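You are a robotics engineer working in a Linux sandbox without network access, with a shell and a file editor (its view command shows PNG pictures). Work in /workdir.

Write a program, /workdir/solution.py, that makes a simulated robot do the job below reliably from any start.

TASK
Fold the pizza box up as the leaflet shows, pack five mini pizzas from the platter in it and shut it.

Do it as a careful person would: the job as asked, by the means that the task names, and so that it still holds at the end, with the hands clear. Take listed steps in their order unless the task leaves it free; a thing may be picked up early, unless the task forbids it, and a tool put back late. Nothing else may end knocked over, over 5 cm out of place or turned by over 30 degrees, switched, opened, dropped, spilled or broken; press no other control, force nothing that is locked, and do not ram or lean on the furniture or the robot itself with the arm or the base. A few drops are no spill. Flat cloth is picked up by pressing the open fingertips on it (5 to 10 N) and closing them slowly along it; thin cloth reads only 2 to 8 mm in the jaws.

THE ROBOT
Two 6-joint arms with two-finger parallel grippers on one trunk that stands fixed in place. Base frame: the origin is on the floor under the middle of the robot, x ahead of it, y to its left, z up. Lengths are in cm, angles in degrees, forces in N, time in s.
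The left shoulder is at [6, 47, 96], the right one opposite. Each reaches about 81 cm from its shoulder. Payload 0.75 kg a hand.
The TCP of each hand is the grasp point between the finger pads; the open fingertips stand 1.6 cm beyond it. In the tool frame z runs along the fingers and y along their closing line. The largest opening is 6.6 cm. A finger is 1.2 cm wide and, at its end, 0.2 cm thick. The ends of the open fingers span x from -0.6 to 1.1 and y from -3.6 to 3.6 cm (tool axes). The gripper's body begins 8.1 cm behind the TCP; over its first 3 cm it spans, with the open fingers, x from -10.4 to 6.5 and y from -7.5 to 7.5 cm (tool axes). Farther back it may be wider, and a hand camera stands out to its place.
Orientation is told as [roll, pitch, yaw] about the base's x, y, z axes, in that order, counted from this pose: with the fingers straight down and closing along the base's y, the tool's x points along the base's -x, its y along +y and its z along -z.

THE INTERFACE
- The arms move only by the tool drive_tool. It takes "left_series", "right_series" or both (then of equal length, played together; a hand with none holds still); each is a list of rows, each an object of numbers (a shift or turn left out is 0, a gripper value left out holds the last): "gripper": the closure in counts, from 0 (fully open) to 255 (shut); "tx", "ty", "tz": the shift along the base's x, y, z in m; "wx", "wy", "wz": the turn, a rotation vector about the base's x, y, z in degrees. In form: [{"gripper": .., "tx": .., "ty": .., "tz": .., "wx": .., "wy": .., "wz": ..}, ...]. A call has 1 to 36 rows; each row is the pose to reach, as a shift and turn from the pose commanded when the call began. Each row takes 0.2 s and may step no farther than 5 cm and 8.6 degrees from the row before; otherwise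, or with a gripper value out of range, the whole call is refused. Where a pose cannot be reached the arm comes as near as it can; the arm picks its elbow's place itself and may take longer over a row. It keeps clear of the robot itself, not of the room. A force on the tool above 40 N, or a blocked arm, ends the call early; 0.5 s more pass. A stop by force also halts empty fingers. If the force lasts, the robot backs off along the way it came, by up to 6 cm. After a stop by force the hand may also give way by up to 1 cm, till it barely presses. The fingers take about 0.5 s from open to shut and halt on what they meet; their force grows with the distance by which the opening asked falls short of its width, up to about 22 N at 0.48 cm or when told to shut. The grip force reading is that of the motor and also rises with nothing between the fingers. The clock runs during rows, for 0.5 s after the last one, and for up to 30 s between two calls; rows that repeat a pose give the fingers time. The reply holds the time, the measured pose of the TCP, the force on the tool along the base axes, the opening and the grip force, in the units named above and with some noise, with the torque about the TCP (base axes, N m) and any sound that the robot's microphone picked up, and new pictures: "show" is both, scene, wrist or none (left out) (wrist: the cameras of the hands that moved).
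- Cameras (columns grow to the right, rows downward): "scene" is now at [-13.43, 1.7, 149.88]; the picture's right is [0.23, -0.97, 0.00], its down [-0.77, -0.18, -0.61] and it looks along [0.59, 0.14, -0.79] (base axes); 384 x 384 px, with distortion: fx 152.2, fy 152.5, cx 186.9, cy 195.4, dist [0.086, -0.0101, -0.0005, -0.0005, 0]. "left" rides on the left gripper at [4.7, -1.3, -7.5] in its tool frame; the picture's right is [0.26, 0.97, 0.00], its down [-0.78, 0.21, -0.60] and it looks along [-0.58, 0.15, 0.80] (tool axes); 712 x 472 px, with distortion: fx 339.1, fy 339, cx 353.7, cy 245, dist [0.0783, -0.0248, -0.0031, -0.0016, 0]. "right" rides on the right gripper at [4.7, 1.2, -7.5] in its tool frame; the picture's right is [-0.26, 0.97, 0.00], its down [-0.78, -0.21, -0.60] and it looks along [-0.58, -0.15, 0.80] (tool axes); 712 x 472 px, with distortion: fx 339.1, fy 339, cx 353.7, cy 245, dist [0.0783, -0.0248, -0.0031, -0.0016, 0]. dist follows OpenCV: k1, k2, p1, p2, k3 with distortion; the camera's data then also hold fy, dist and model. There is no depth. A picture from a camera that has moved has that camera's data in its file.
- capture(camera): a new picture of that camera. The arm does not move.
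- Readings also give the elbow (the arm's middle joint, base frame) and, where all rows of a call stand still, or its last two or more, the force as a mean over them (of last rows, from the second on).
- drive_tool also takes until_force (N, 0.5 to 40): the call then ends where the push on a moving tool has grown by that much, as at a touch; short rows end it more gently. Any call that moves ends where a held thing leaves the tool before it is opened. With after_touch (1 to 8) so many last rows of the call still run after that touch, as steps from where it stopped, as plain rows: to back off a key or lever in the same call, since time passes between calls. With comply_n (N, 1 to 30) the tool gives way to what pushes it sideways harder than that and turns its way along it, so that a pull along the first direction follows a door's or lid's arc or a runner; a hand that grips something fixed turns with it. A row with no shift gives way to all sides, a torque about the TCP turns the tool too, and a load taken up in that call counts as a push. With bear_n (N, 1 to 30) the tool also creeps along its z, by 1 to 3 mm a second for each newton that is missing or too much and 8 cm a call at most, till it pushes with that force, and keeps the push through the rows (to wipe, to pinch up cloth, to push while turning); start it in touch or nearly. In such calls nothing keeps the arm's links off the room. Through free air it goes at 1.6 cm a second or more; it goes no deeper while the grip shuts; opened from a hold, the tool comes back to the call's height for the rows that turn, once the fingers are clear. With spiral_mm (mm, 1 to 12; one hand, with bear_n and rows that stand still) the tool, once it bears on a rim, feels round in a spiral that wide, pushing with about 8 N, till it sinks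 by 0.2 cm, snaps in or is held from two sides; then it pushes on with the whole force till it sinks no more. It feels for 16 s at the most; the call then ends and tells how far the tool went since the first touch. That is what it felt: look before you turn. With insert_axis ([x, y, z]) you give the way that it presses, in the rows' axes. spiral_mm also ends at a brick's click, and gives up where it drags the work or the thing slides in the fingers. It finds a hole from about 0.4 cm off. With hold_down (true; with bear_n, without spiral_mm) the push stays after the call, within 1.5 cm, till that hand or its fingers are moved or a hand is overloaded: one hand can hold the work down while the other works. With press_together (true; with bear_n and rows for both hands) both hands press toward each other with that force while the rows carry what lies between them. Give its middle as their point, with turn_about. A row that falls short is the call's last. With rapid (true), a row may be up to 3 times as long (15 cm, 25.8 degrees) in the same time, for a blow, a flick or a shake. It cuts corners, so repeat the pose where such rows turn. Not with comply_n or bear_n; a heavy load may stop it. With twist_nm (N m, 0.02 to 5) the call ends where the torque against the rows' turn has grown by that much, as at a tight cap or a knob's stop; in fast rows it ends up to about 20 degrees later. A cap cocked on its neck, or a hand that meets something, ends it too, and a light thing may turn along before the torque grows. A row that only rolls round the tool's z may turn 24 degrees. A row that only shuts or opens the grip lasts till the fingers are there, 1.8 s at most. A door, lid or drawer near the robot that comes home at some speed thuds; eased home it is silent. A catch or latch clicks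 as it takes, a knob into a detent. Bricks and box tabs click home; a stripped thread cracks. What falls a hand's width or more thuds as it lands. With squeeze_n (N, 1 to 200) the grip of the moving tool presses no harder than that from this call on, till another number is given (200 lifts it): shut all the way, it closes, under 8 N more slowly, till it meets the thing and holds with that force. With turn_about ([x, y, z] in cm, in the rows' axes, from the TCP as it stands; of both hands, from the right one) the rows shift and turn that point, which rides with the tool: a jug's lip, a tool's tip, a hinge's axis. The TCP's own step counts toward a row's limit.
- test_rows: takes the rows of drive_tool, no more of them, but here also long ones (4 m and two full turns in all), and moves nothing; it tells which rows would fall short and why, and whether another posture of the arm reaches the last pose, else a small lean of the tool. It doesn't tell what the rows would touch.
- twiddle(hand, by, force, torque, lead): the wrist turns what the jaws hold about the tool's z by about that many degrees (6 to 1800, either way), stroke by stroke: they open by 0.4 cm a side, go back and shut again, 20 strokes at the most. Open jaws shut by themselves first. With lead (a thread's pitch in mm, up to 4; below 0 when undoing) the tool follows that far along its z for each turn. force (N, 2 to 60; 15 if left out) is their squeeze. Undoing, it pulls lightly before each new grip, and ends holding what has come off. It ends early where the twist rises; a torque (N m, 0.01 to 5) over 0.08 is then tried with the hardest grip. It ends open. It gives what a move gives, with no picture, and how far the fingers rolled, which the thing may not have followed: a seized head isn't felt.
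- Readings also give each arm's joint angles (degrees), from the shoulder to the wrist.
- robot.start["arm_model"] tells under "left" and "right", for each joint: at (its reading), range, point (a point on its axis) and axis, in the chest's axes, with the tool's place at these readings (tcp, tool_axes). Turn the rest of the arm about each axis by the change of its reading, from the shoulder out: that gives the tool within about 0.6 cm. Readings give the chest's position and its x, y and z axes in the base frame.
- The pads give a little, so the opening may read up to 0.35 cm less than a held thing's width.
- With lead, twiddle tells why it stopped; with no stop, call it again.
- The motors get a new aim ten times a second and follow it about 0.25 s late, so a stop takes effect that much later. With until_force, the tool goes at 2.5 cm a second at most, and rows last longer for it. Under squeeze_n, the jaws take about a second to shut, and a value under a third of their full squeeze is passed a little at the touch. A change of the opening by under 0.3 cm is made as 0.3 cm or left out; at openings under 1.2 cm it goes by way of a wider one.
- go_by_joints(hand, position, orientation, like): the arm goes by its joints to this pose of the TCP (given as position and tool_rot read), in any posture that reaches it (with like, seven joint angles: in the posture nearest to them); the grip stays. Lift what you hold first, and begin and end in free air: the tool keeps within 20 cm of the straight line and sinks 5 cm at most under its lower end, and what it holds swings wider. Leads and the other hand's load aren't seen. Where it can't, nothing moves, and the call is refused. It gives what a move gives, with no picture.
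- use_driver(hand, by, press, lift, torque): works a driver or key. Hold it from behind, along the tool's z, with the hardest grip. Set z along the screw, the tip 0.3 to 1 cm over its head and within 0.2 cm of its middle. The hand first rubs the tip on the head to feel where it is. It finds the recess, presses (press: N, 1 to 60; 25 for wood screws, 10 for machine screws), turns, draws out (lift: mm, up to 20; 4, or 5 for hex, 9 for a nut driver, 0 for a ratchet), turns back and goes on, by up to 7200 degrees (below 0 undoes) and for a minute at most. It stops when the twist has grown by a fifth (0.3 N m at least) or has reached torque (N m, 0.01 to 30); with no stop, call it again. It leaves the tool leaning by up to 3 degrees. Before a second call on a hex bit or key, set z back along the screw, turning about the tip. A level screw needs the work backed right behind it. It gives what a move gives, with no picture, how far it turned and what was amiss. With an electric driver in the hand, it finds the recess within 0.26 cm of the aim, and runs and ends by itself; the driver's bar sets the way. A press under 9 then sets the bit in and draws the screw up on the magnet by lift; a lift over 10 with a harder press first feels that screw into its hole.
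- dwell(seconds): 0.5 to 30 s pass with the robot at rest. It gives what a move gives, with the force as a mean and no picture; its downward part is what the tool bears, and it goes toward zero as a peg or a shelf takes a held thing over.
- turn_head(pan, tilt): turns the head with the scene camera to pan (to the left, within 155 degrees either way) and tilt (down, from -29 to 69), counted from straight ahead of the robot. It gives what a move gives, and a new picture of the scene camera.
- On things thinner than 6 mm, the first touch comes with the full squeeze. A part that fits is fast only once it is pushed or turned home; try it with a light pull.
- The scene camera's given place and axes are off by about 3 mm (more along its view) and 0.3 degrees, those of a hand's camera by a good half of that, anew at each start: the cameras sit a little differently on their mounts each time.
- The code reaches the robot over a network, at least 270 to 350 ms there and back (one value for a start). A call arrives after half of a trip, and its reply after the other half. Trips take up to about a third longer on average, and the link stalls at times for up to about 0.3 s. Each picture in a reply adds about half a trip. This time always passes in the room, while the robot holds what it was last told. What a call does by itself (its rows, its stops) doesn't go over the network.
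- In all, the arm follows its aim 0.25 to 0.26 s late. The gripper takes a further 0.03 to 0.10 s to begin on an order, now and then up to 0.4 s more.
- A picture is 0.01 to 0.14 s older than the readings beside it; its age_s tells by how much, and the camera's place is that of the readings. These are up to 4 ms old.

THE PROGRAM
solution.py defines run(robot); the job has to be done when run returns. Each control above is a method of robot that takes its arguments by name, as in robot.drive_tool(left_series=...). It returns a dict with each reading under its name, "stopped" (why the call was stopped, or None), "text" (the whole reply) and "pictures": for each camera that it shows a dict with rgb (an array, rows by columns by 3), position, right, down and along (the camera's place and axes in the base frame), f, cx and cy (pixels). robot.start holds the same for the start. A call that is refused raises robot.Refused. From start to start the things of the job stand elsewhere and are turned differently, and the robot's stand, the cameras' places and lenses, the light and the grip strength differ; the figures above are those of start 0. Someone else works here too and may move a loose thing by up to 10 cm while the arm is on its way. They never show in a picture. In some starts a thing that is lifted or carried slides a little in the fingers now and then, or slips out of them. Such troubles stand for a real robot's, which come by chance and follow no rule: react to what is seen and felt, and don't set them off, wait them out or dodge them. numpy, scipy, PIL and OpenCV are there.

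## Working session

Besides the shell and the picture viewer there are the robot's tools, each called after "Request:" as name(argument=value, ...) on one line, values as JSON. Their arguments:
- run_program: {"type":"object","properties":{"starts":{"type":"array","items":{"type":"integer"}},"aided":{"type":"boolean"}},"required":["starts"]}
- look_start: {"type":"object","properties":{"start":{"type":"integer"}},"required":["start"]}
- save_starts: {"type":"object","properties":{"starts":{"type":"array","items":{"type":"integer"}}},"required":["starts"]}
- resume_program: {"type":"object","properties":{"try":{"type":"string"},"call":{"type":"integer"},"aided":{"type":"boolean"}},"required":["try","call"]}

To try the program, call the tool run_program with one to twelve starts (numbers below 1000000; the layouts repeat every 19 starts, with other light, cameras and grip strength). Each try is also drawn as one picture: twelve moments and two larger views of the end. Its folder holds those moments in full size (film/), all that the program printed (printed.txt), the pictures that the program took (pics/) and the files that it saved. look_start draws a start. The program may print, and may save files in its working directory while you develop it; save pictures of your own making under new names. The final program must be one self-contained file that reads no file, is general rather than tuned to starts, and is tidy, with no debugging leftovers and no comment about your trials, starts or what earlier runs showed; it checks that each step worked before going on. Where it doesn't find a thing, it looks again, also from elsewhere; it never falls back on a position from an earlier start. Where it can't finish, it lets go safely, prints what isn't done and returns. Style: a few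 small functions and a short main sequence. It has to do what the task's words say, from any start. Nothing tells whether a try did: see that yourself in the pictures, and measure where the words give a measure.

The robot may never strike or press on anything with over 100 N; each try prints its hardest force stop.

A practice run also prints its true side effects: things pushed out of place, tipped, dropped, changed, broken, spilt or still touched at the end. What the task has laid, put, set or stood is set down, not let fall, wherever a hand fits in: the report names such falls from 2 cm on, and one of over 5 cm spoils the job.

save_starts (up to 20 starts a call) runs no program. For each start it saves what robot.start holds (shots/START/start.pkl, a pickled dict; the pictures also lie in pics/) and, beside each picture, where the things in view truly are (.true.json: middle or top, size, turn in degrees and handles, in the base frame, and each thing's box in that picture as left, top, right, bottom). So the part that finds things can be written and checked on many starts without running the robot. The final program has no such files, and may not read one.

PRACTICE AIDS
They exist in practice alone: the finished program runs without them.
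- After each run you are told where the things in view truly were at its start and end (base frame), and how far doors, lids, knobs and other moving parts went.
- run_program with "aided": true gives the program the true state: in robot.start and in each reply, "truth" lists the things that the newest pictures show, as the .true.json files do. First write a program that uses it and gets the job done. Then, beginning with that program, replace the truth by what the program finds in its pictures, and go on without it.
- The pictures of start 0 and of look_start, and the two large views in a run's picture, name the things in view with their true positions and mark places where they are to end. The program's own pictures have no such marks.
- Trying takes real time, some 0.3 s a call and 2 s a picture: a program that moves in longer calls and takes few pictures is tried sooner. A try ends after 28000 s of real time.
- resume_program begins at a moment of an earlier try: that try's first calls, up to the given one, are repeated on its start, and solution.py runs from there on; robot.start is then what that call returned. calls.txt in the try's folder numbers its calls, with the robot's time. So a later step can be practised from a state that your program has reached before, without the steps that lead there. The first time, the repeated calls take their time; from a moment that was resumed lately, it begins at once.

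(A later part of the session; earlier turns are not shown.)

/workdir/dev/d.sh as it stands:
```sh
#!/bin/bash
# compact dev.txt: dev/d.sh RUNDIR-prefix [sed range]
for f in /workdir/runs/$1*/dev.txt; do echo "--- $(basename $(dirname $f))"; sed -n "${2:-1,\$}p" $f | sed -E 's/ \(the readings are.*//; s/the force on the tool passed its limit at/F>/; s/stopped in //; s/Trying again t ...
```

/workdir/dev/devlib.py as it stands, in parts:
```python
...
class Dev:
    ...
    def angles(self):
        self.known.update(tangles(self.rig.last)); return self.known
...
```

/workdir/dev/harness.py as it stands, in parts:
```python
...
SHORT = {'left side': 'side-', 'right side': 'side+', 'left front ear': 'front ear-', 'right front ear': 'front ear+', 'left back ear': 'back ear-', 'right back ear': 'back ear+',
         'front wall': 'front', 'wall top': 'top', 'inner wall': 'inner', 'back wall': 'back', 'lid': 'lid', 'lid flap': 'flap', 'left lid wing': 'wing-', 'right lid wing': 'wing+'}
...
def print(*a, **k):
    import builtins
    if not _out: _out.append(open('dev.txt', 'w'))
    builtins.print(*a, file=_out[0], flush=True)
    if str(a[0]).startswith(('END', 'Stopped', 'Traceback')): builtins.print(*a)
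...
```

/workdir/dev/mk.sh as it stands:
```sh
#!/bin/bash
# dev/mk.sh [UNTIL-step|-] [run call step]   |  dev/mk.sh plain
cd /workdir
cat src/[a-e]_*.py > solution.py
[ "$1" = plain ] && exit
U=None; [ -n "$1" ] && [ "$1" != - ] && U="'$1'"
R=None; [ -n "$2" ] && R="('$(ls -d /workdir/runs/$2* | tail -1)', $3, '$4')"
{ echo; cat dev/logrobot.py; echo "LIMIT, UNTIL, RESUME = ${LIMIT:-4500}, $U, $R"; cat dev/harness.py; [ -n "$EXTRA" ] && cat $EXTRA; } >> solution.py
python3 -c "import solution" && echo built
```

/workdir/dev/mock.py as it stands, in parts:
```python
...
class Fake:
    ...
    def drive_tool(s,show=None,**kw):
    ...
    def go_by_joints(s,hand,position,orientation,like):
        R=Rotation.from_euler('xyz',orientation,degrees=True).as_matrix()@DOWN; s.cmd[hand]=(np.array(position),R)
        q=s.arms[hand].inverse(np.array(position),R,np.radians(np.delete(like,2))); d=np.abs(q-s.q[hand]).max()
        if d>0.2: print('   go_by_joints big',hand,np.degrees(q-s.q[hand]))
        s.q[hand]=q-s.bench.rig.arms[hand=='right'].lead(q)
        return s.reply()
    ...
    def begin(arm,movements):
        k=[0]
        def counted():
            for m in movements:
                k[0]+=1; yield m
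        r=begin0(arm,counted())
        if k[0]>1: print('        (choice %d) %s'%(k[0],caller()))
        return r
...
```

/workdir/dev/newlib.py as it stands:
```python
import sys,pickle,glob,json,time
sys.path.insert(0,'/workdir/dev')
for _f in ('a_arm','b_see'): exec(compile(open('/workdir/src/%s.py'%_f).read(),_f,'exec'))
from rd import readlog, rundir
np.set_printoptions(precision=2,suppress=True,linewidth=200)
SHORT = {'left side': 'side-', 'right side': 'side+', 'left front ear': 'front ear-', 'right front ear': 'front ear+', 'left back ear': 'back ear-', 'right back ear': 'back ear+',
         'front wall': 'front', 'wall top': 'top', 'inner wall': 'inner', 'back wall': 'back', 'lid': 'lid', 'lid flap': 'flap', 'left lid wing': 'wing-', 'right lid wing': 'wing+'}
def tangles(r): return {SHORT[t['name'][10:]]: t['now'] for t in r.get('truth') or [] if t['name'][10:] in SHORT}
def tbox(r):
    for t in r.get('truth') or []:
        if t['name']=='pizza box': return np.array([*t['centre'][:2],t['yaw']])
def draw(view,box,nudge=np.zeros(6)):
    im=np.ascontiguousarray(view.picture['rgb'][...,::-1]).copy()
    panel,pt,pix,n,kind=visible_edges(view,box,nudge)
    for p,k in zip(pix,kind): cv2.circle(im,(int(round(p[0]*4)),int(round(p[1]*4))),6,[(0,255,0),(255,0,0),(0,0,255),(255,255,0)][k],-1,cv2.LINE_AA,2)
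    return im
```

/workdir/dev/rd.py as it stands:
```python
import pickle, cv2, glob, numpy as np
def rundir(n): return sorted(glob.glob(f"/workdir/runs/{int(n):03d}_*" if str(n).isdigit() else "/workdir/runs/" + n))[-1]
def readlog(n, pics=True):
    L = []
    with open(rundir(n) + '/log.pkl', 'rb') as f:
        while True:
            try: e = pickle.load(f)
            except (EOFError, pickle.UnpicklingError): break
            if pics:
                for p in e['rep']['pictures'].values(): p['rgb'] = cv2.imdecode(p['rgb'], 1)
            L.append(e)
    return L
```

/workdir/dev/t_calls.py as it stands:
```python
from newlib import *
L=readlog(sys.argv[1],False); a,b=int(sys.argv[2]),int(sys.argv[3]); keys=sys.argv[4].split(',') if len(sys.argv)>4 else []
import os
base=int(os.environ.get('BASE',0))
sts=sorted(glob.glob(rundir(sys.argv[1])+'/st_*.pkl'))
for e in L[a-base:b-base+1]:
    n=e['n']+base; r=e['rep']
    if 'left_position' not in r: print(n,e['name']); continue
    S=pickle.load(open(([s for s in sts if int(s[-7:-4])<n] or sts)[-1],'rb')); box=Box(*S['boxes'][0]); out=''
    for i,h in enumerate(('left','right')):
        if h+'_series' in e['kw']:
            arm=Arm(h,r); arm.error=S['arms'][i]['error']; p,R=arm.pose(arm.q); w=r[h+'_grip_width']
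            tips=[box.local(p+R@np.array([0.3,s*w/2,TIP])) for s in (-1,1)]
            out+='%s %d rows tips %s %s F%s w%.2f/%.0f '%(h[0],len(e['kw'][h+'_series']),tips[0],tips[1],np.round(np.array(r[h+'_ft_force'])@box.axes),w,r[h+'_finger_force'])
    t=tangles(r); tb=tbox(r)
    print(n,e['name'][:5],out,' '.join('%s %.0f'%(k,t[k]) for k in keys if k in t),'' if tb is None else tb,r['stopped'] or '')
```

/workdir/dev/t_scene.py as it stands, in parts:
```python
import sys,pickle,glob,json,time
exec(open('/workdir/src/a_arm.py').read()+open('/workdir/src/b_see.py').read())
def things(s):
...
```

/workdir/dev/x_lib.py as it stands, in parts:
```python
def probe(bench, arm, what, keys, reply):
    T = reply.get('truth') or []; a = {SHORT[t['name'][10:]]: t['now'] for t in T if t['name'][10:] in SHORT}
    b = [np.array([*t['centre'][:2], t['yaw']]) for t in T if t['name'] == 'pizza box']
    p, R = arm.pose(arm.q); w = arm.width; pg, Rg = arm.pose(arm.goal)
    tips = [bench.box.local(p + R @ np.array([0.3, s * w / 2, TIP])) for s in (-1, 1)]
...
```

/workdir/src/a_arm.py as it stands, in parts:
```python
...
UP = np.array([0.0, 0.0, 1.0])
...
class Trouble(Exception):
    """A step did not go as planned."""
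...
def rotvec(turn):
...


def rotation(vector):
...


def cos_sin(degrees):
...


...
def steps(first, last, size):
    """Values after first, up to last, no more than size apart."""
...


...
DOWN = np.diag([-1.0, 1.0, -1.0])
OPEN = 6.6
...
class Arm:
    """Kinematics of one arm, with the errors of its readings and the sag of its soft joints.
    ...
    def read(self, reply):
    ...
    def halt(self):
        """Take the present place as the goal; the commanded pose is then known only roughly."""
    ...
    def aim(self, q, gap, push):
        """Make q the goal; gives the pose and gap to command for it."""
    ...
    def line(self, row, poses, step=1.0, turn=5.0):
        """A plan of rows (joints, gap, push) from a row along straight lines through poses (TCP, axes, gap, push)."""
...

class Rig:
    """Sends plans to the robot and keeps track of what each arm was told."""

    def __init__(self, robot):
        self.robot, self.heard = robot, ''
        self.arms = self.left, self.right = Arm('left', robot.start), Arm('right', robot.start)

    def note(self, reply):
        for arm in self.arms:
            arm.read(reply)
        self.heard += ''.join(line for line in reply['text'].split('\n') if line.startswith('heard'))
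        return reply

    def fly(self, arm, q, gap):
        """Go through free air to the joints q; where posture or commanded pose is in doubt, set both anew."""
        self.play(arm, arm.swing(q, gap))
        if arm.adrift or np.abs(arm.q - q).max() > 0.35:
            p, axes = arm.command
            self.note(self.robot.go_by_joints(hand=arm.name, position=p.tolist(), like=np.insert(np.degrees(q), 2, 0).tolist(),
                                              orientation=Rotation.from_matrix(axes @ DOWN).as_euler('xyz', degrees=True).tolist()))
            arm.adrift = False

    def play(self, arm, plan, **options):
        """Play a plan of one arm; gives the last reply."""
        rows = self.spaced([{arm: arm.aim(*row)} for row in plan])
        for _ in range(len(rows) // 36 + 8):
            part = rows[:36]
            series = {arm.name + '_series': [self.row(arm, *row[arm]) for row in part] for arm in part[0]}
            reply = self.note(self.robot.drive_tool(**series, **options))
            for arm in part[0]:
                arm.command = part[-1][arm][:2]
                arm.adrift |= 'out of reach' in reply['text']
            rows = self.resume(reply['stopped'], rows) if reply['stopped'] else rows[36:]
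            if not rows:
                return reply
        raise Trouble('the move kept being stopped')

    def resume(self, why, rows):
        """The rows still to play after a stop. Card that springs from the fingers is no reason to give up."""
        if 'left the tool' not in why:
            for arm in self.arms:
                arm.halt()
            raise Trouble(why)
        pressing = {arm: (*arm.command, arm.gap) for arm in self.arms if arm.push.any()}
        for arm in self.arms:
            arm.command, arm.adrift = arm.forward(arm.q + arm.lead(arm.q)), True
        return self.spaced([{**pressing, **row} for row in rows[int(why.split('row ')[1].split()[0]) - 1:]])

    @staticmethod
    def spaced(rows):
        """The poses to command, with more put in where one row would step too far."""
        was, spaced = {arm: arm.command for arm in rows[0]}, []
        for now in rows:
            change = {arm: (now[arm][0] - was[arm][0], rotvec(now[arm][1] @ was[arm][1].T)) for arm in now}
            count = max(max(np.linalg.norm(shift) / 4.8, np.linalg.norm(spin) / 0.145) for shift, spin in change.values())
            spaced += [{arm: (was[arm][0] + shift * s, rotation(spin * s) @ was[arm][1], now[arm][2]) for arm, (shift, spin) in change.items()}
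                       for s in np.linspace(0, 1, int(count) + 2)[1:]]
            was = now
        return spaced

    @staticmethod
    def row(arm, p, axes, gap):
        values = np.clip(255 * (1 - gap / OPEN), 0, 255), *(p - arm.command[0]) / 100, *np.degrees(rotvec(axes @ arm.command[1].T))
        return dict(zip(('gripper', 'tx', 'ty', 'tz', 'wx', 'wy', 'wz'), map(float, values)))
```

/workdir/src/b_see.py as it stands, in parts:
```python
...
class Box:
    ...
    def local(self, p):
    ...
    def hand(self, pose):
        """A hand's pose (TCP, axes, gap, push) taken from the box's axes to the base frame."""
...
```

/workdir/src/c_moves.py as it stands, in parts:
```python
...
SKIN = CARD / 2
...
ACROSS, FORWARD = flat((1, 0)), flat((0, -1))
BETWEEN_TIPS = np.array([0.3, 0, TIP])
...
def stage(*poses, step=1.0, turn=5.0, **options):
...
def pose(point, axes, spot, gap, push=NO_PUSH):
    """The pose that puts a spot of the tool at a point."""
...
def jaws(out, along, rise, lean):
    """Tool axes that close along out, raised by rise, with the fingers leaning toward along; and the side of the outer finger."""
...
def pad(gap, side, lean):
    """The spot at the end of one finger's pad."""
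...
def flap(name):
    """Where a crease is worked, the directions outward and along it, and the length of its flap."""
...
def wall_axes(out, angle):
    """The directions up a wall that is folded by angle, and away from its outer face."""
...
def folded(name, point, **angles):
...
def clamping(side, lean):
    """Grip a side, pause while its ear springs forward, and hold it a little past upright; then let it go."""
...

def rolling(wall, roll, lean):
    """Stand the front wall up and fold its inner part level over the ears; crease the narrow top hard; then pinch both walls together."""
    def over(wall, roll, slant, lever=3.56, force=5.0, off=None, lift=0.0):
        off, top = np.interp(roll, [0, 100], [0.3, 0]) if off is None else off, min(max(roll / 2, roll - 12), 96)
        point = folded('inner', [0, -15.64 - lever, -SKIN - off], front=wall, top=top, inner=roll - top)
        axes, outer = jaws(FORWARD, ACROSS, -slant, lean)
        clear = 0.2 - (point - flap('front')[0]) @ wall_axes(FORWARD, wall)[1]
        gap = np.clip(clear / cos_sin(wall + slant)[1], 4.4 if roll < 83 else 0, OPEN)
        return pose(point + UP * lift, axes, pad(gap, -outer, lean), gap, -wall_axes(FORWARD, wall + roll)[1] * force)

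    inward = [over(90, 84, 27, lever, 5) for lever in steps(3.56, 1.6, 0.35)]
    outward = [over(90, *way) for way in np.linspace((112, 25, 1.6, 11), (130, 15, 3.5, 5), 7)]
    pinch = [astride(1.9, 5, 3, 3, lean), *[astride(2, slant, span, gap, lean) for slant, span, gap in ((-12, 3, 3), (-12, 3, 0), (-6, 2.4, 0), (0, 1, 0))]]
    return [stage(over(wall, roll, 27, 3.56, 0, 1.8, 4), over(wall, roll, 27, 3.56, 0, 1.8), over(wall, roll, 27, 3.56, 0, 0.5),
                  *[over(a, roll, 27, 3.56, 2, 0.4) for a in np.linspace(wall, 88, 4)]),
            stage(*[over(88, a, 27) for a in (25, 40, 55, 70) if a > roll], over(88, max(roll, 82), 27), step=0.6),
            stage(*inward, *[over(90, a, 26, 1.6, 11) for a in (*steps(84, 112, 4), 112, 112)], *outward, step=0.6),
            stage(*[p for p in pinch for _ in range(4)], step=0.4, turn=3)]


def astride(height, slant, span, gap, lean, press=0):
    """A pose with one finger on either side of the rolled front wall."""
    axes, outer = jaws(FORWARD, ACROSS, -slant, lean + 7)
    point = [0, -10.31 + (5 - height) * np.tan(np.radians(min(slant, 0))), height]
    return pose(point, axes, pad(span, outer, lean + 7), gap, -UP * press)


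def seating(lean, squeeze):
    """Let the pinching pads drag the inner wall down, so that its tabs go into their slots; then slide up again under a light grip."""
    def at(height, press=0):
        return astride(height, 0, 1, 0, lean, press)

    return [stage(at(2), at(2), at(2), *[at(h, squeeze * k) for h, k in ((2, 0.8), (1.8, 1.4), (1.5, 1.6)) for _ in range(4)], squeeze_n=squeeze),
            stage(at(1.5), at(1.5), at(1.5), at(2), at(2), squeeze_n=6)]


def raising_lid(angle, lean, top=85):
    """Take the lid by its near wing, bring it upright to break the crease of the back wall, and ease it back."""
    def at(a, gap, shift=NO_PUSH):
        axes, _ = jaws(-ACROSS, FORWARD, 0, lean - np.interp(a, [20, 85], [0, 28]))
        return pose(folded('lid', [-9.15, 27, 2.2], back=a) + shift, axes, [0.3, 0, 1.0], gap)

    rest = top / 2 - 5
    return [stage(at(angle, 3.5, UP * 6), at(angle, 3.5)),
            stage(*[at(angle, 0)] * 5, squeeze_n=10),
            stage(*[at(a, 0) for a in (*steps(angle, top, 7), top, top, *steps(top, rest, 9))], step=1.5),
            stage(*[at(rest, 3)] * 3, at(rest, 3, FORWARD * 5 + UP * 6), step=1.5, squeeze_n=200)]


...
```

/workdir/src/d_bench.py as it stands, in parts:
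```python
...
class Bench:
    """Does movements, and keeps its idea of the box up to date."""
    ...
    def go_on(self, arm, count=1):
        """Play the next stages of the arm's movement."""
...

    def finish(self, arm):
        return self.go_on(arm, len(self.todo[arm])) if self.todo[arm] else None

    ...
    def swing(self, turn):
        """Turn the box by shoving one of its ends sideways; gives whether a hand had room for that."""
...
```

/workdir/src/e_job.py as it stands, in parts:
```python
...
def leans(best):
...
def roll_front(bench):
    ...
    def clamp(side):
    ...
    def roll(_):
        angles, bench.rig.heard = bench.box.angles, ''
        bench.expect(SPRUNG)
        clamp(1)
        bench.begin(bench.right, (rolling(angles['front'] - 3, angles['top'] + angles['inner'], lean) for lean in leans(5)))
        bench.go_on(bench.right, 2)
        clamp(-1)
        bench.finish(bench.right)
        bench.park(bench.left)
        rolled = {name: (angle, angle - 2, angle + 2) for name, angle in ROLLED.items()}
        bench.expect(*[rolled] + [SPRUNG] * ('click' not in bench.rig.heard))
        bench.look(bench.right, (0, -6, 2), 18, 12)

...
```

```bash
cd /workdir
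python3 - <<'EOF'
s=open('src/a_arm.py').read()
i=s.index('class Rig:')
s=s[:i]+'''class Rig:
    """Sends plans to the robot and keeps track of what each arm was told."""

    def __init__(self, robot):
        self.robot, self.heard = robot, ''
        self.arms = self.left, self.right = Arm('left', robot.start), Arm('right', robot.start)

    def note(self, reply):
        for arm in self.arms:
            arm.read(reply)
        self.heard += ''.join(line for line in reply['text'].split('\\n') if line.startswith('heard'))
        return reply

    def restate(self, arm, like):
        """Command the arm's pose anew, in full, after the robot has changed it."""
        p, axes = arm.command
        self.note(self.robot.go_by_joints(hand=arm.name, position=p.tolist(), like=np.insert(np.degrees(like), 2, 0).tolist(),
                                          orientation=Rotation.from_matrix(axes @ DOWN).as_euler('xyz', degrees=True).tolist()))
        arm.adrift = False

    def fly(self, arm, q, gap):
        """Go through free air to the joints q."""
        self.play(arm, arm.swing(q, gap))
        if arm.adrift or np.abs(arm.q - q).max() > 0.35:
            self.restate(arm, q)

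    def play(self, arm, plan, **options):
        """Play a plan of one arm; gives the last reply. Card that springs from the fingers is no reason to give up."""
        rows = self.spaced(arm.command, [arm.aim(*row) for row in plan])
        for _ in range(len(rows) // 36 + 8):
            reply = self.note(self.robot.drive_tool(**{arm.name + '_series': [self.row(arm, *row) for row in rows[:36]]}, **options))
            stop = reply['stopped']
            if stop and 'left the tool' not in stop:
                for each in self.arms:
                    each.halt()
                raise Trouble(stop)
            done = min(int(stop.split('row ')[1].split()[0]) if stop else 36, len(rows))
            arm.command, rows = rows[done - 1][:2], rows[done:]
            arm.adrift |= 'out of reach' in reply['text']
            for each in self.arms if stop else ():
                self.restate(each, each.q)
            if not rows:
                return reply
        raise Trouble('the move kept being stopped')

    @staticmethod
    def spaced(was, rows):
        """The poses to command, with more put in where one row would step too far."""
        spaced = []
        for p, axes, gap in rows:
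            shift, spin = p - was[0], rotvec(axes @ was[1].T)
            count = int(max(np.linalg.norm(shift) / 4.8, np.linalg.norm(spin) / 0.145))
            spaced += [(was[0] + shift * s, rotation(spin * s) @ was[1], gap) for s in np.linspace(0, 1, count + 2)[1:]]
            was = p, axes
        return spaced

    @staticmethod
    def row(arm, p, axes, gap):
        values = np.clip(255 * (1 - gap / OPEN), 0, 255), *(p - arm.command[0]) / 100, *np.degrees(rotvec(axes @ arm.command[1].T))
        return dict(zip(('gripper', 'tx', 'ty', 'tz', 'wx', 'wy', 'wz'), map(float, values)))
'''
open('src/a_arm.py','w').write(s)

s=open('src/c_moves.py').read()
new='''def rolling(wall, roll, lean):
    """Stand the front wall up and fold its inner part level over the ears; then crease the narrow top hard, and go on down."""
    def over(wall, roll, slant, lever=3.56, force=5.0, off=None, lift=0.0):
        off, top = np.interp(roll, [0, 100], [0.3, 0]) if off is None else off, min(max(roll / 2, roll - 12), 96)
        point = folded('inner', [0, -15.64 - lever, -SKIN - off], front=wall, top=top, inner=roll - top)
        axes, outer = jaws(FORWARD, ACROSS, -slant, lean)
        clear = np.interp(roll, [82, 84], [0.25, 0]) - (point - flap('front')[0]) @ wall_axes(FORWARD, wall)[1]
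        gap = np.clip(clear / cos_sin(wall + slant)[1], 4.4 if roll < 83 else 0, OPEN)
        return pose(point + UP * lift, axes, pad(gap, -outer, lean), gap, -wall_axes(FORWARD, wall + roll)[1] * force)

    inward = [over(90, 84, 27, lever) for lever in steps(3.56, 1.6, 0.35)]
    outward = [over(90, *way) for way in np.linspace((108, 25, 1.6, 9), (130, 15, 3.5, 5), 7)]
    return [stage(over(wall, roll, 27, 3.56, 0, 1.8, 4), over(wall, roll, 27, 3.56, 0, 1.8), over(wall, roll, 27, 3.56, 0, 0.5),
                  *[over(a, roll, 27, 3.56, 2, 0.4) for a in np.linspace(wall, 88, 4)]),
            stage(*[over(88, a, 27) for a in (25, 40, 55, 70) if a > roll], over(88, max(roll, 82), 27), step=0.6),
            stage(*inward, *[over(90, a, 26, 1.6, 10) for a in (*steps(84, 108, 4), 108, 108)], *outward, step=0.6)]


def seating(lean):
    """Pinch the front's two walls together, dragging the tabs up over the base (three tries); then drag them down into their slots (three tries)."""
    def astride(height, slant, span, gap, press=0):
        axes, outer = jaws(FORWARD, ACROSS, -slant, lean)
        point = [0, -10.2 + (5 - height) * np.tan(np.radians(min(slant, 0))), height]
        return pose(point, axes, pad(span, outer, lean), gap, -UP * press)

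    def slowly(*poses, **options):
        return stage(*[astride(*p) for p in poses for _ in range(4)], step=0.4, turn=3, **options)

    pinch = slowly((1.7, 5, 3, 3), (1.6, -12, 3.2, 3.2), (1.6, -12, 3, 0), (1.9, -6, 2.2, 0), (2.3, 0, 1, 0), squeeze_n=200)
    seats = [slowly((top, 0, 1, 0), (top, 0, 1, 0, grip), (top - 0.2, 0, 1, 0, grip * 1.8), (top - 0.4, 0, 1, 0, grip * 1.8), squeeze_n=grip)
             for top, grip in ((2.3, 9), (1.8, 13), (1.3, 16))]
    return [pinch] * 3 + seats + [stage(astride(1.2, 0, 1, 0), *[astride(1.9, 0, 1.6, 3)] * 3, astride(8, 0, 1.6, 3), squeeze_n=200)]


'''
i,j=s.index('def rolling('),s.index('def raising_lid')
s=s[:i]+new+s[j:]
open('src/c_moves.py','w').write(s)

s=open('src/d_bench.py').read()
s=s.replace('''    def finish(self, arm):''','''    def go_until(self, arm, count, done):
        """Play no more of the next stages than it takes; gives whether they did it."""
        stages, self.todo[arm] = self.todo[arm][:count], self.todo[arm][count:]
        return any(self.rig.play(arm, plan, **options) and done() for plan, options in stages)

    def finish(self, arm):''')
open('src/d_bench.py','w').write(s)

s=open('src/e_job.py').read()
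s=s.replace('''(rolling(angles['front'] - 3, angles['top'] + angles['inner'], lean) for lean in leans(5)))''','''(rolling(angles['front'] - 3, angles['top'] + angles['inner'], lean) + seating(lean + 7) for lean in leans(5)))''')
s=s.replace('''        clamp(-1)
        bench.finish(bench.right)
''','''        clamp(-1)
        bench.go_on(bench.right)
        bench.go_until(bench.right, 3, lambda: bench.right.width < 1.15)
        bench.go_until(bench.right, 3, lambda: 'click' in bench.rig.heard)
        bench.finish(bench.right)
''')
open('src/e_job.py','w').write(s)
EOF
cat > tmp/x.py <<'EOF'
_insist = Bench.insist
Bench.insist = lambda self, aim, done, action, tries=4, at_home=True: _insist(self, aim, done, action, 1 if 'roll' in aim else tries, at_home)
EOF
EXTRA=tmp/x.py dev/mk.sh roll_front 043_start12 125 roll_front; sed -n 1,60p dev/mock.py
```

```text
built
"""Kinematic mock: runs the job with perfect looks; reports hand-hand clearance and hand-box clearance in flights."""
import sys, pickle, glob, traceback
sys.path.insert(0,'/workdir/dev')
for _f in sorted(glob.glob('/workdir/src/[a-e]_*.py')): exec(compile(open(_f).read(),_f,'exec'))
np.set_printoptions(precision=1,suppress=True,linewidth=200)
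def hand_balls(s, gap):
    B = [(0.3, k * (gap / 2 + y), z, r) for k in (-1, 1) for y, z, r in ((0.15, 1.1, 0.5), (0.4, 0, 0.8), (0.7, -1.6, 1.15), (0.9, -3.6, 1.7), (0.7, -6.0, 2.3))]
    B += [(0, y, -9.5, 2.4) for y in (-5.8, -3, 0, 3, 5.8)] + [(0, 0, z, 3.3) for z in (-12.5, -16, -20)]
    B += [(-8.0, 0, -11.3, 3.0), (-4.5, 0, -12.3, 1.6), (5.2, 1.2 * s, -8.3, 1.5), (3, 1.0 * s, -9.5, 1.3)]
    return np.array(B)
def arm_balls(arm, q, gap):
    p, R, _, pt = arm.chain(q); B = hand_balls(arm.sign, gap)
    fore = pt[3] + (pt[2] - pt[3]) * np.linspace(0.1, 1, 8)[:, None]
    return np.vstack([np.c_[p + B[:, :3] @ R.T, B[:, 3]], np.c_[fore, np.full(8, 3.0)]])
def apart(A, B):
    return (np.linalg.norm(A[:, None, :3] - B[None, :, :3], axis=2) - A[:, None, 3] - B[None, :, 3]).min()
def box_clear(box, B):
    best=(99,None)
    for i,(turn,shift) in enumerate(zip(*box.frames())):
        l=(B[:,:3]-shift)@turn
        out=np.maximum((l[:,:2]@OUTWARD[i].T-(OUTLINES[i]*OUTWARD[i]).sum(1)).max(1),0)
        d=np.hypot(out,l[:,2])-B[:,3]-0.15
        if d.min()<best[0]: best=(d.min(),NAMES[i]+'/%d'%d.argmin())
    return best
class Refused(Exception): pass
class Fake:
    Refused=Refused
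    def __init__(s,start):
        s.start=start; s.arms={n:Arm(n,start) for n in ('left','right')}
        s.q={n:a.q.copy() for n,a in s.arms.items()}; s.cmd={n:a.command for n,a in s.arms.items()}; s.gap={n:6.6 for n in s.arms}
        s.clock=0; s.calls=0; s.trace=[]; s.pics=0
    def reply(s,show=None):
        r={'stopped':None,'text':'heard: click, click','pictures':{c:None for c in ('left','right','scene')}}
        s.calls+=1; s.clock+=0.9; s.pics+=bool(show)
        for n,a in s.arms.items():
            p,R=a.forward(s.q[n]); r[n+'_position']=p; r[n+'_tool_rot']=Rotation.from_matrix(R@DOWN).as_euler('xyz',degrees=True)
            r[n+'_joint angles']=np.insert(np.degrees(s.q[n]),2,0); r[n+'_grip_width']=max(s.gap[n],5)
        return r
    def drive_tool(s,show=None,**kw):
        for n,a in s.arms.items():
            rows=kw.get(n+'_series')
            if not rows: continue
            assert len(rows)<=36
            p0,R0=s.cmd[n]; pp,Rp=p0,R0
            for r in rows:
                p=p0+100*np.array([r['tx'],r['ty'],r['tz']]); R=rotation(np.radians([r['wx'],r['wy'],r['wz']]))@R0
                assert np.linalg.norm(p-pp)<=5 and np.degrees(np.linalg.norm(rotvec(R@Rp.T)))<=8.6
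                pp,Rp=p,R; s.gap[n]=OPEN*(1-r['gripper']/255)
                q=a.inverse(p,R,s.q[n])
                if q is None: print('   !! command out of reach',n,p); continue
                real=s.bench.rig.arms[n=='right']
                s.q[n]=q-real.lead(q)-real.strain(q,real.push)*0
            s.cmd[n]=(p,R)
        s.clock+=0.2*max(len(kw.get(n+'_series') or []) for n in s.arms)
        return s.reply(show)
    def go_by_joints(s,hand,position,orientation,like):
        R=Rotation.from_euler('xyz',orientation,degrees=True).as_matrix()@DOWN; s.cmd[hand]=(np.array(position),R)
        q=s.arms[hand].inverse(np.array(position),R,np.radians(np.delete(like,2))); d=np.abs(q-s.q[hand]).max()
        if d>0.2: print('   go_by_joints big',hand,np.degrees(q-s.q[hand]))
        s.q[hand]=q-s.bench.rig.arms[hand=='right'].lead(q)
```

Request:
resume_program(try="043_start12", call=125, aided=true)

```text
start 12: the program ran to its end; ended at 437 s after 23 calls; force stops 0; side effects: none; picture: runs/049_start12/film.png
truly, at the start (base frame, cm): pizza box middle [40.1, 6.6, 74.1], turned -1.0 degrees; mini pizza middle [35.9, -25.5, 76.0], turned -84.0 degrees; pizza box inside top [40.1, 6.8, 74.3], turned -1.0 degrees; mini pizza middle [43.7, -29.0, 76.0], turned 136.0 degrees; mini pizza middle [28.6, -31.5, 76.0], turned -14.0 degrees; mini pizza middle [44.2, -38.4, 76.0], turned 66.0 degrees; mini pizza middle [36.4, -35.0, 76.0], turned -154.0 degrees; pizza box left front ear middle [27.9, -5.9, 74.1], turned to -0.0 degrees (shut 90.0, open 0.0); pizza box left side middle [28.1, 6.8, 74.1], turned to 0.0 degrees (shut 90.0, open 0.0); pizza box front wall middle [39.9, -6.0, 74.1], turned to -0.0 degrees (shut 90.0, open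 0.0); pizza box wall top middle [39.9, -8.7, 74.1], turned to -0.0 degrees (shut 90.0, open 0.0); pizza box inner wall middle [39.9, -11.4, 74.1], turned to 0.0 degrees (shut 90.0, open 0.0); pizza box left back ear middle [28.3, 19.3, 74.1], turned to 0.0 degrees (shut 90.0, open 0.0); pizza box right front ear middle [52.0, -6.3, 74.1], turned to -0.0 degrees (shut 90.0, open 0.0); pizza box back wall middle [40.3, 19.2, 74.1], turned to -0.0 degrees (shut 90.0, open 0.0); pizza box right side middle [52.2, 6.4, 74.1], turned to 0.0 degrees (shut 90.0, open 0.0)
truly, at the end (base frame, cm): pizza box middle [41.1, 5.5, 74.2], turned -1.0 degrees; mini pizza middle [35.9, -25.5, 76.0], turned -84.0 degrees; pizza box inside top [41.1, 5.7, 74.3], turned -1.0 degrees; mini pizza middle [43.7, -29.0, 76.0], turned 136.0 degrees; mini pizza middle [28.6, -31.5, 76.0], turned -14.0 degrees; mini pizza middle [44.2, -38.4, 76.0], turned 66.0 degrees; mini pizza middle [36.4, -35.0, 76.0], turned -154.0 degrees; platter middle [38.1, -31.1, 74.6], turned 66.0 degrees; pizza box left lid wing middle [30.2, 30.6, 74.2], turned to 0.3 degrees (shut 90.0, open 0.0); pizza box left back ear middle [33.7, 15.4, 77.0], turned to 90.4 degrees (shut 90.0, open 0.0); pizza box lid middle [41.3, 30.1, 74.2], turned to -0.0 degrees (shut 90.0, open 0.0); pizza box lid flap middle [41.4, 41.8, 74.2], turned to 0.0 degrees (shut 90.0, open 0.0); pizza box back wall middle [41.2, 18.1, 74.2], turned to 0.0 degrees (shut 90.0, open 0.0); pizza box right back ear middle [48.6, 15.1, 77.0], turned to 92.9 degrees (shut 90.0, open 0.0); pizza box wall top middle [40.9, -7.5, 78.3], turned to 49.0 degrees (shut 90.0, open 0.0); pizza box right lid wing middle [52.4, 30.4, 74.2], turned to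 0.0 degrees (shut 90.0, open 0.0)
truly, parts that move: pizza box left front ear turns from 90 (shut) to 0 (open) degrees: -0 at the start, -0 to 113.8 on the way, 79.6 at the end; pizza box left side turns from 90 (shut) to 0 (open) degrees: 0 at the start, 0 to 91.9 on the way, 80 at the end; pizza box front wall turns from 90 (shut) to 0 (open) degrees: -0 at the start, -0 to 90.5 on the way, 51.8 at the end; pizza box wall top turns from 90 (shut) to 0 (open) degrees: -0 at the start, -0 to 97.9 on the way, 49 at the end; pizza box inner wall turns from 90 (shut) to 0 (open) degrees: 0 at the start, 0 to 113.4 on the way, 57.4 at the end; pizza box left back ear turns from 90 (shut) to 0 (open) degrees: 0 at the start, 0 to 90.5 on the way, 90.4 at the end; pizza box right front ear turns from 90 (shut) to 0 (open) degrees: -0 at the start, -0 to 90.1 on the way, 80.2 at the end; pizza box back wall turns from 90 (shut) to 0 (open) degrees: -0 at the start, -0 to -0 on the way, 0 at the end
Stopped: could not roll the front wall. Not done: roll front.
END [41.1  5.5 -1. ] wing- 0 be- 90 lid -0 flap 0 back 0 be+ 93 top 49 wing+ 0
```

```bash
cd /workdir; dev/d.sh 049; cd dev; BASE=125 python3 t_calls.py 049_start12 131 146 "front,top,inner,side-,side+,front ear+" 2>&1 | sed -E 's/ +/ /g' | cut -c1-200
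```

```text
--- 049_start12
== roll_front at #125
#144 roll (40.9 6.0 -0) -.17 .46 .9 [40 .01][109 .78] | front 49/52 top 62/49 inner 26/57 side- 83/80 fe- 74/80 be- 95/90 side+ 78/80 fe+ 74/80
Stopped: could not roll the front wall. Not done: roll front.
END [41.1  5.5 -1. ] wing- 0 be- 90 lid -0 flap 0 back 0 be+ 93 top 49 wing+ 0
131 drive r 12 rows tips [ 0.37 -10.21 4.16] [ 0.36 -5.88 6.41] F[-5. -5. 8.] w4.88/2 front 90 top 60 inner 13 side- 77 side+ 92 front ear+ 90 [41. 5.7 -1. ] 
132 drive l 9 rows tips [7.96 4.11 8.45] [12.99 4.13 8.28] F[ 0. -0. -3.] w5.03/0 front 90 top 61 inner 13 side- 78 side+ 88 front ear+ 90 [41. 5.7 -1. ] 
133 drive l 9 rows tips [-12.85 3.92 7.95] [-7.82 3.94 8.11] F[ 4. -4. -4.] w5.03/0 front 90 top 62 inner 12 side- 78 side+ 88 front ear+ 90 [41. 5.7 -1. ] 
134 drive l 20 rows tips [-9.83 4.01 1.31] [-9.63 4. 1.3 ] F[-4. 7. 9.] w0.20/23 front 90 top 64 inner 11 side- 92 side+ 88 front ear+ 90 [41. 5.7 -1. ] 
135 drive r 22 rows tips [ 0.95 -10.35 2.39] [ 0.98 -7.04 3.29] F[-5. -4. 8.] w3.43/1 front 88 top 98 inner 33 side- 92 side+ 90 front ear+ 90 [41. 5.8 0. ] 
136 drive r 31 rows tips [ 0.23 -10.06 2.19] [ 0.24 -9.24 2.19] F[ 9. 11. -8.] w0.82/23 front 90 top 66 inner 113 side- 92 side+ 88 front ear+ 90 [40.9 5.5 -1. ] 
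137 drive r 17 rows tips [ 0.25 -10.15 1.79] [ 0.26 -9.25 1.8 ] F[ 1. 2. 14.] w0.90/8 front 90 top 70 inner 110 side- 92 side+ 88 front ear+ 90 [40.9 5.5 -1. ] 
138 drive r 20 rows tips [ 0.41 -10.08 1.66] [ 0.42 -9.22 1.67] F[-0. 2. 22.] w0.86/14 front 90 top 71 inner 109 side- 92 side+ 88 front ear+ 90 [41. 5.5 -1. ] 
139 drive r 20 rows tips [ 0.49 -10.06 1.06] [ 0.5 -9.16 1.07] F[ 1. 3. 22.] w0.90/13 front 90 top 71 inner 109 side- 92 side+ 88 front ear+ 90 [41.1 5.6 0. ] 
140 drive r 14 rows tips [ 0.44 -10.88 8.32] [ 0.43 -7.84 8.33] F[ 1. 1. -4.] w3.04/0 front 53 top 50 inner 58 side- 92 side+ 82 front ear+ 81 [41.1 5.5 -1. ] 
141 drive l 9 rows tips [-13.02 4.07 8.21] [-8.03 4.06 8.37] F[ 1. 0. -6.] w4.99/0 front 52 top 49 inner 57 side- 80 side+ 80 front ear+ 80 [41.1 5.5 -1. ] 
142 drive l 19 rows tips [-10.95 23.02 26.24] [-10.79 29.6 26.25] F[ 1. -1. -3.] w6.59/0 front 52 top 49 inner 57 side- 80 side+ 80 front ear+ 80 [41.1 5.5 -1. ] 
143 drive r 9 rows tips [ -1.03 -12.53 17.6 ] [-6.2 -8.44 17.61] F[ 6. 8. -0.] w6.59/0 front 52 top 49 inner 57 side- 80 side+ 80 front ear+ 80 [41.1 5.5 -1. ] 
144 drive r 1 rows tips [ -1.1 -12.62 17.6 ] [-6.27 -8.54 17.61] F[6. 9. 0.] w6.59/0 front 52 top 49 inner 57 side- 80 side+ 80 front ear+ 80 [41.1 5.5 -1. ] 
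145 drive l 5 rows tips [-11.13 22.78 27.16] [-11.18 29.37 27.19] F[ 1. -0. -4.] w6.59/0 front 52 top 49 inner 57 side- 80 side+ 80 front ear+ 80 [41.1 5.5 -1. ] 
146 drive r 5 rows tips [ -0.31 -12.47 18.65] [-5.59 -8.52 18.66] F[ 0. 1. -4.] w6.59/0 front 52 top 49 inner 57 side- 80 side+ 80 front ear+ 80 [41.1 5.5 -1. ] 
```

```bash
cd /workdir/dev; cat > t_tab.py <<'EOF'
from newlib import *
for run,a,b in eval(sys.argv[1]):
    L=readlog(run,False)
    for e in L[a:b+1]:
        t=tangles(e['rep'])
        if not all(k in t for k in ('front','top','inner')): continue
        f,tp,i=np.radians([t['front'],t['top'],t['inner']])
        v=-10.16-4.8*np.cos(f)-.68*np.cos(f+tp)-4.88*np.cos(f+tp+i); z=.15+4.8*np.sin(f)+.68*np.sin(f+tp)+4.88*np.sin(f+tp+i)
        print(run,e['n'],'front %.1f top %.1f inner %.1f  tab v %.3f z %.3f'%(t['front'],t['top'],t['inner'],v,z),'w',e['rep'].get('right_grip_width'),e['rep'].get('right_finger_force'),e['rep'].get('right_torque'), t.get('side+'),t.get('side-'))
EOF
python3 t_tab.py "[('025_start12',8,17),('024_start12',8,17),('049_start12',11,14),('047_start12',11,12),('047_start12',27,28)]"
```

```text
025_start12 8 front 90.4 top 68.6 inner 111.4  tab v -9.526 z 0.314 w 0.9 23.1 [-0.06, 0.04, 0.0] 89.6 91.6
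025_start12 9 front 90.1 top 68.0 inner 111.9  tab v -9.521 z 0.324 w 0.82 22.9 [-0.26, -0.01, -0.12] 89.3 91.6
025_start12 10 front 90.1 top 68.2 inner 111.8  tab v -9.528 z 0.321 w 0.9 8.5 [-0.11, -0.08, -0.01] 89.0 91.6
025_start12 11 front 90.0 top 79.0 inner 101.4  tab v -9.527 z 0.200 w 0.9 8.4 [-0.14, 0.08, -0.05] 88.7 91.6
025_start12 12 front 89.6 top 80.2 inner 100.2  tab v -9.524 z 0.190 w 0.9 6.7 [-0.11, 0.1, -0.07] 88.8 91.6
025_start12 13 front 89.6 top 80.2 inner 100.2  tab v -9.524 z 0.190 w 0.94 7.0 [-0.09, 0.01, -0.06] 88.8 91.6
025_start12 14 front 89.6 top 80.2 inner 100.2  tab v -9.524 z 0.190 w 0.94 7.0 [-0.06, 0.12, -0.07] 88.8 91.6
025_start12 15 front 89.7 top 80.3 inner 100.2  tab v -9.532 z 0.188 w 0.86 23.4 [0.22, -0.09, -0.02] 88.8 91.6
025_start12 16 front 89.5 top 80.2 inner 98.8  tab v -9.405 z 0.193 w 3.04 0.2 [0.16, -0.07, 0.02] 88.8 91.6
025_start12 17 front 89.5 top 80.2 inner 98.8  tab v -9.405 z 0.193 w 3.04 0.0 [0.14, -0.13, 0.05] 88.8 91.6
024_start12 8 front 90.4 top 68.6 inner 111.4  tab v -9.526 z 0.314 w 0.9 23.1 [-0.06, 0.04, 0.0] 89.6 91.6
024_start12 9 front 90.1 top 68.0 inner 111.9  tab v -9.521 z 0.324 w 0.82 22.9 [-0.26, -0.01, -0.12] 89.3 91.6
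024_start12 10 front 90.1 top 67.5 inner 112.4  tab v -9.523 z 0.329 w 0.9 23.5 [-0.45, -0.09, -0.04] 89.2 91.6
024_start12 11 front 89.9 top 65.9 inner 112.1  tab v -9.369 z 0.352 w 1.09 22.9 [-0.92, -0.21, -0.12] 89.2 91.7
024_start12 12 front 89.6 top 62.4 inner 111.0  tab v -8.998 z 0.425 w 1.33 23.2 [-0.98, -0.2, -0.07] 89.1 91.9
024_start12 13 front 89.7 top 70.0 inner 107.5  tab v -9.309 z 0.312 w 1.01 22.9 [0.08, 0.06, -0.03] 89.0 91.8
024_start12 14 front 89.8 top 69.9 inner 108.0  tab v -9.343 z 0.310 w 0.94 23.2 [0.41, -0.02, -0.02] 88.7 91.8
024_start12 15 front 90.0 top 70.9 inner 109.3  tab v -9.534 z 0.293 w 0.9 23.4 [0.55, 0.12, -0.03] 88.4 91.8
024_start12 16 front 90.5 top 71.4 inner 108.7  tab v -9.523 z 0.281 w 1.05 23.1 [1.05, 0.04, -0.11] 88.4 91.6
024_start12 17 front 90.0 top 69.4 inner 110.6  tab v -9.523 z 0.309 w 0.82 23.5 [-0.26, -0.12, -0.02] 88.3 91.6
049_start12 11 front 90.1 top 66.5 inner 113.4  tab v -9.528 z 0.340 w 0.82 23.1 [-0.2, -0.18, -0.15] 88.2 91.6
049_start12 12 front 90.0 top 70.0 inner 110.0  tab v -9.521 z 0.303 w 0.9 8.5 [-0.01, 0.12, -0.11] 88.3 91.8
049_start12 13 front 89.9 top 70.7 inner 109.4  tab v -9.527 z 0.296 w 0.86 13.8 [-0.16, 0.08, -0.1] 88.3 91.8
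049_start12 14 front 89.9 top 71.2 inner 109.0  tab v -9.534 z 0.290 w 0.9 13.0 [-0.11, 0.03, -0.06] 88.4 91.8
047_start12 11 front 90.5 top 60.8 inner 118.7  tab v -9.522 z 0.396 w 0.82 23.0 [-0.21, -0.12, -0.13] 88.0 91.8
047_start12 12 front 90.1 top 67.9 inner 112.1  tab v -9.530 z 0.325 w 0.94 5.8 [-0.01, 0.04, -0.11] 88.2 91.8
047_start12 27 front 90.5 top 60.1 inner 119.3  tab v -9.517 z 0.404 w 0.82 23.3 [-0.25, -0.11, -0.06] 88.0 91.8
047_start12 28 front 90.2 top 66.0 inner 113.9  tab v -9.530 z 0.344 w 0.9 8.6 [-0.13, 0.03, -0.04] 88.1 91.8
```

```bash
cd /workdir; cat dev/x_lib.py > tmp/x.py; cat >> tmp/x.py <<'EOF'
def tab(bench, what, r):
    t = {SHORT[t['name'][10:]]: t['now'] for t in r.get('truth') or [] if t['name'][10:] in SHORT}; arm = bench.right
    f, tp, i = np.radians([t['front'], t['top'], t['inner']]); p, R = arm.pose(arm.q); tip = bench.box.local(p + R @ BETWEEN_TIPS); y = R[:, 1] @ bench.box.axes
    print(what, '%.1f %.1f %.1f tab %.3f %.3f' % (t['front'], t['top'], t['inner'], -10.16-4.8*np.cos(f)-.68*np.cos(f+tp)-4.88*np.cos(f+tp+i), .15+4.8*np.sin(f)+.68*np.sin(f+tp)+4.88*np.sin(f+tp+i)),
          tip, 'slant %.1f yaw %.1f' % tuple(np.degrees(y[[2, 0]] * np.sign(y[1]))), np.round(np.array(r['right_ft_force']) @ bench.box.axes), 'w %.2f/%.0f' % (arm.width, r['right_finger_force']), t.get('side+'))
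    return t['top']
def roll_front(bench):
    R = bench.right
    def clamp(side):
        bench.begin(bench.left, (clamping(side, lean) for lean in leans(25)))
        bench.go_on(bench.left)
    angles = bench.box.angles
    clamp(1)
    bench.begin(R, (rolling(angles['front'] - 3, angles['top'] + angles['inner'], lean) + seating(lean + 7) for lean in leans(5)))
    bench.go_on(R, 2)
    clamp(-1)
    tab(bench, 'pinched', bench.go_on(R, 2)); bench.todo[R] = []
    def at(h, slant=0, press=0, pull=0, v=-10.2, gap=0):
        axes, outer = jaws(FORWARD, ACROSS, -slant, 12)
        return pose([0, v, h], axes, pad(1, outer, 12), gap, -UP * press + FORWARD * pull)
    def go(what, p, sq):
        return tab(bench, what, bench.rig.play(R, R.line((R.goal, 0, R.push), [bench.box.hand(p)] * 4, 0.4, 3), squeeze_n=sq))
    for name, sq, kw in (('plain', 8, {}), ('slant+', 8, dict(slant=3)), ('slant-', 8, dict(slant=-3)), ('soft', 5.5, {}), ('pull', 8, dict(pull=5, v=-10.35)), ('pull hard', 12, dict(pull=10, v=-10.35))):
        go(name + ' up', at(2.4, **kw), 6); go('  grip', at(2.3, **kw), sq)
        if max([go('  press %d' % p, at(2.3, press=p, **kw), sq) for p in (6, 12, 18)]) > 78: break
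STEPS = [roll_front]
Bench.park = lambda *a: None
EOF
EXTRA=tmp/x.py dev/mk.sh - 043_start12 125 roll_front
```

```text
built
```

Request:
resume_program(try="043_start12", call=125, aided=true)

```text
start 12: the program ran to its end; ended at 408 s after 17 calls; force stops 0; side effects: pizza box front is still touched; pizza box inner is still touched; pizza box left side is still touched; picture: runs/050_start12/film.png
truly, at the start (base frame, cm): pizza box middle [40.1, 6.6, 74.1], turned -1.0 degrees; mini pizza middle [35.9, -25.5, 76.0], turned -84.0 degrees; pizza box inside top [40.1, 6.8, 74.3], turned -1.0 degrees; mini pizza middle [43.7, -29.0, 76.0], turned 136.0 degrees; mini pizza middle [28.6, -31.5, 76.0], turned -14.0 degrees; mini pizza middle [44.2, -38.4, 76.0], turned 66.0 degrees; mini pizza middle [36.4, -35.0, 76.0], turned -154.0 degrees; pizza box left front ear middle [27.9, -5.9, 74.1], turned to -0.0 degrees (shut 90.0, open 0.0); pizza box left side middle [28.1, 6.8, 74.1], turned to 0.0 degrees (shut 90.0, open 0.0); pizza box front wall middle [39.9, -6.0, 74.1], turned to -0.0 degrees (shut 90.0, open 0.0); pizza box wall top middle [39.9, -8.7, 74.1], turned to -0.0 degrees (shut 90.0, open 0.0); pizza box inner wall middle [39.9, -11.4, 74.1], turned to 0.0 degrees (shut 90.0, open 0.0); pizza box left back ear middle [28.3, 19.3, 74.1], turned to 0.0 degrees (shut 90.0, open 0.0); pizza box right front ear middle [52.0, -6.3, 74.1], turned to -0.0 degrees (shut 90.0, open 0.0); pizza box back wall middle [40.3, 19.2, 74.1], turned to -0.0 degrees (shut 90.0, open 0.0); pizza box right side middle [52.2, 6.4, 74.1], turned to 0.0 degrees (shut 90.0, open 0.0)
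truly, at the end (base frame, cm): pizza box middle [40.9, 5.4, 74.1], turned -1.0 degrees; mini pizza middle [35.9, -25.5, 76.0], turned -84.0 degrees; pizza box inside top [40.9, 5.6, 74.3], turned -1.0 degrees; mini pizza middle [43.7, -29.0, 76.0], turned 136.0 degrees; mini pizza middle [28.6, -31.5, 76.0], turned -14.0 degrees; mini pizza middle [44.2, -38.4, 76.0], turned 66.0 degrees; mini pizza middle [36.4, -35.0, 76.0], turned -154.0 degrees; pizza box inner wall middle [40.7, -4.1, 76.7], turned to 100.2 degrees (shut 90.0, open 0.0); pizza box front wall middle [40.7, -4.8, 76.6], turned to 89.6 degrees (shut 90.0, open 0.0); pizza box wall top middle [40.7, -4.4, 79.0], turned to 80.2 degrees (shut 90.0, open 0.0); pizza box left side middle [31.3, 5.6, 76.6], turned to 91.6 degrees (shut 90.0, open 0.0); pizza box left back ear middle [34.3, 15.4, 76.5], turned to 90.4 degrees (shut 90.0, open 0.0); pizza box left front ear middle [34.0, -4.3, 76.5], turned to 89.6 degrees (shut 90.0, open 0.0); pizza box back wall middle [41.2, 18.0, 74.2], turned to 0.0 degrees (shut 90.0, open 0.0); pizza box right side middle [50.6, 5.2, 76.6], turned to 88.7 degrees (shut 90.0, open 0.0); pizza box right back ear middle [48.1, 14.9, 76.6], turned to 93.0 degrees (shut 90.0, open 0.0)
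truly, parts that move: pizza box left front ear turns from 90 (shut) to 0 (open) degrees: -0 at the start, -0 to 113.5 on the way, 89.6 at the end; pizza box left side turns from 90 (shut) to 0 (open) degrees: 0 at the start, 0 to 92 on the way, 91.6 at the end; pizza box front wall turns from 90 (shut) to 0 (open) degrees: -0 at the start, -0 to 90.5 on the way, 89.6 at the end; pizza box wall top turns from 90 (shut) to 0 (open) degrees: -0 at the start, -0 to 97.8 on the way, 80.2 at the end; pizza box inner wall turns from 90 (shut) to 0 (open) degrees: 0 at the start, 0 to 112 on the way, 100.2 at the end; pizza box left back ear turns from 90 (shut) to 0 (open) degrees: 0 at the start, 0 to 90.5 on the way, 90.4 at the end; pizza box right front ear turns from 90 (shut) to 0 (open) degrees: -0 at the start, -0 to 90.2 on the way, 89.6 at the end; pizza box back wall turns from 90 (shut) to 0 (open) degrees: -0 at the start, -0 to 0.1 on the way, 0 at the end
END [40.9  5.4 -1. ] inner 100 front 90 top 80 side- 92 fe+ 90 be- 90 fe- 90 back 0 side+ 89
```

```bash
cd /workdir; cat runs/050*/dev.txt | sed -E 's/ +/ /g; s/ 0\./ ./g; s/-0\./-./g' | cut -c1-200
```

```text
== roll_front at #125
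pinched 90.1 68.0 112.0 tab -9.529 .324 [ .29 -9.63 2.28] slant -.1 yaw .8 [ 8. 12. -8.] w .86/23 88.2
plain up 90.1 68.1 111.9 tab -9.529 .323 [ .1 -9.74 2.32] slant -.1 yaw .6 [ 7. 10. -7.] w .90/7 88.2
 grip 90.0 68.6 111.3 tab -9.518 .318 [ .2 -9.73 2.29] slant .2 yaw .4 [ 5. 8. -3.] w .90/7 88.2
 press 6 90.0 69.6 110.4 tab -9.523 .307 [ .22 -9.74 2.29] slant .2 yaw .3 [-1. 2. 7.] w .90/7 88.3
 press 12 89.7 76.9 103.5 tab -9.532 .228 [ .22 -9.75 2.21] slant .0 yaw .3 [-2. -2. 9.] w .90/7 88.6
 press 18 89.6 80.1 100.3 tab -9.524 .191 [ .2 -9.76 2.1 ] slant .1 yaw .5 [ 3. 3. 13.] w .90/7 88.7
END [40.9 5.4 -1. ] inner 100 front 90 top 80 side- 92 fe+ 90 be- 90 fe- 90 back 0 side+ 89
```

```bash
cd /workdir/dev; python3 - <<'EOF'
from newlib import *
for run,a,b in (('049_start12',10,15),('050_start12',10,17),('025_start12',7,13)):
    L=readlog(run,False)
    for e in L[a:b+1]:
        T={t['name']:t for t in e['rep'].get('truth',[])}
        print(run,e['n'],[ (k[10:],T[k]['centre'][2]) for k in ('pizza box','pizza box front wall','pizza box wall top','pizza box right side','pizza box left side') if k in T], [l for l in e['rep']['text'].split('\n') if 'heard' in l])
EOF
```

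```text
049_start12 10 [('', 74.1), ('front wall', 76.6), ('wall top', 78.9), ('right side', 76.6), ('left side', 76.6)] []
049_start12 11 [('', 74.2), ('front wall', 76.6), ('wall top', 79.1), ('right side', 76.6), ('left side', 76.6)] []
049_start12 12 [('', 74.1), ('front wall', 76.6), ('wall top', 79.1), ('right side', 76.6), ('left side', 76.6)] []
049_start12 13 [('', 74.1), ('front wall', 76.6), ('wall top', 79.1), ('right side', 76.6), ('left side', 76.6)] []
049_start12 14 [('', 74.1), ('front wall', 76.6), ('wall top', 79.1), ('right side', 76.6), ('left side', 76.6)] []
049_start12 15 [('', 74.1), ('front wall', 76.1), ('wall top', 78.3), ('right side', 76.5), ('left side', 76.6)] []
050_start12 10 [('', 74.1), ('front wall', 76.6), ('wall top', 78.9), ('right side', 76.6), ('left side', 76.6)] []
050_start12 11 [('', 74.2), ('front wall', 76.6), ('wall top', 79.1), ('right side', 76.6), ('left side', 76.6)] []
050_start12 12 [('', 74.2), ('front wall', 76.6), ('wall top', 79.1), ('right side', 76.6), ('left side', 76.6)] []
050_start12 13 [('', 74.1), ('front wall', 76.6), ('wall top', 79.1), ('right side', 76.6), ('left side', 76.6)] []
050_start12 14 [('', 74.1), ('front wall', 76.6), ('wall top', 79.1), ('right side', 76.6), ('left side', 76.6)] []
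050_start12 15 [('', 74.1), ('front wall', 76.6), ('wall top', 79.0), ('right side', 76.6), ('left side', 76.6)] []
050_start12 16 [('', 74.1), ('front wall', 76.6), ('wall top', 79.0), ('right side', 76.6), ('left side', 76.6)] []Traceback (most recent call last):
  File "<stdin>", line 6, in <module>
KeyError: 'text'
```

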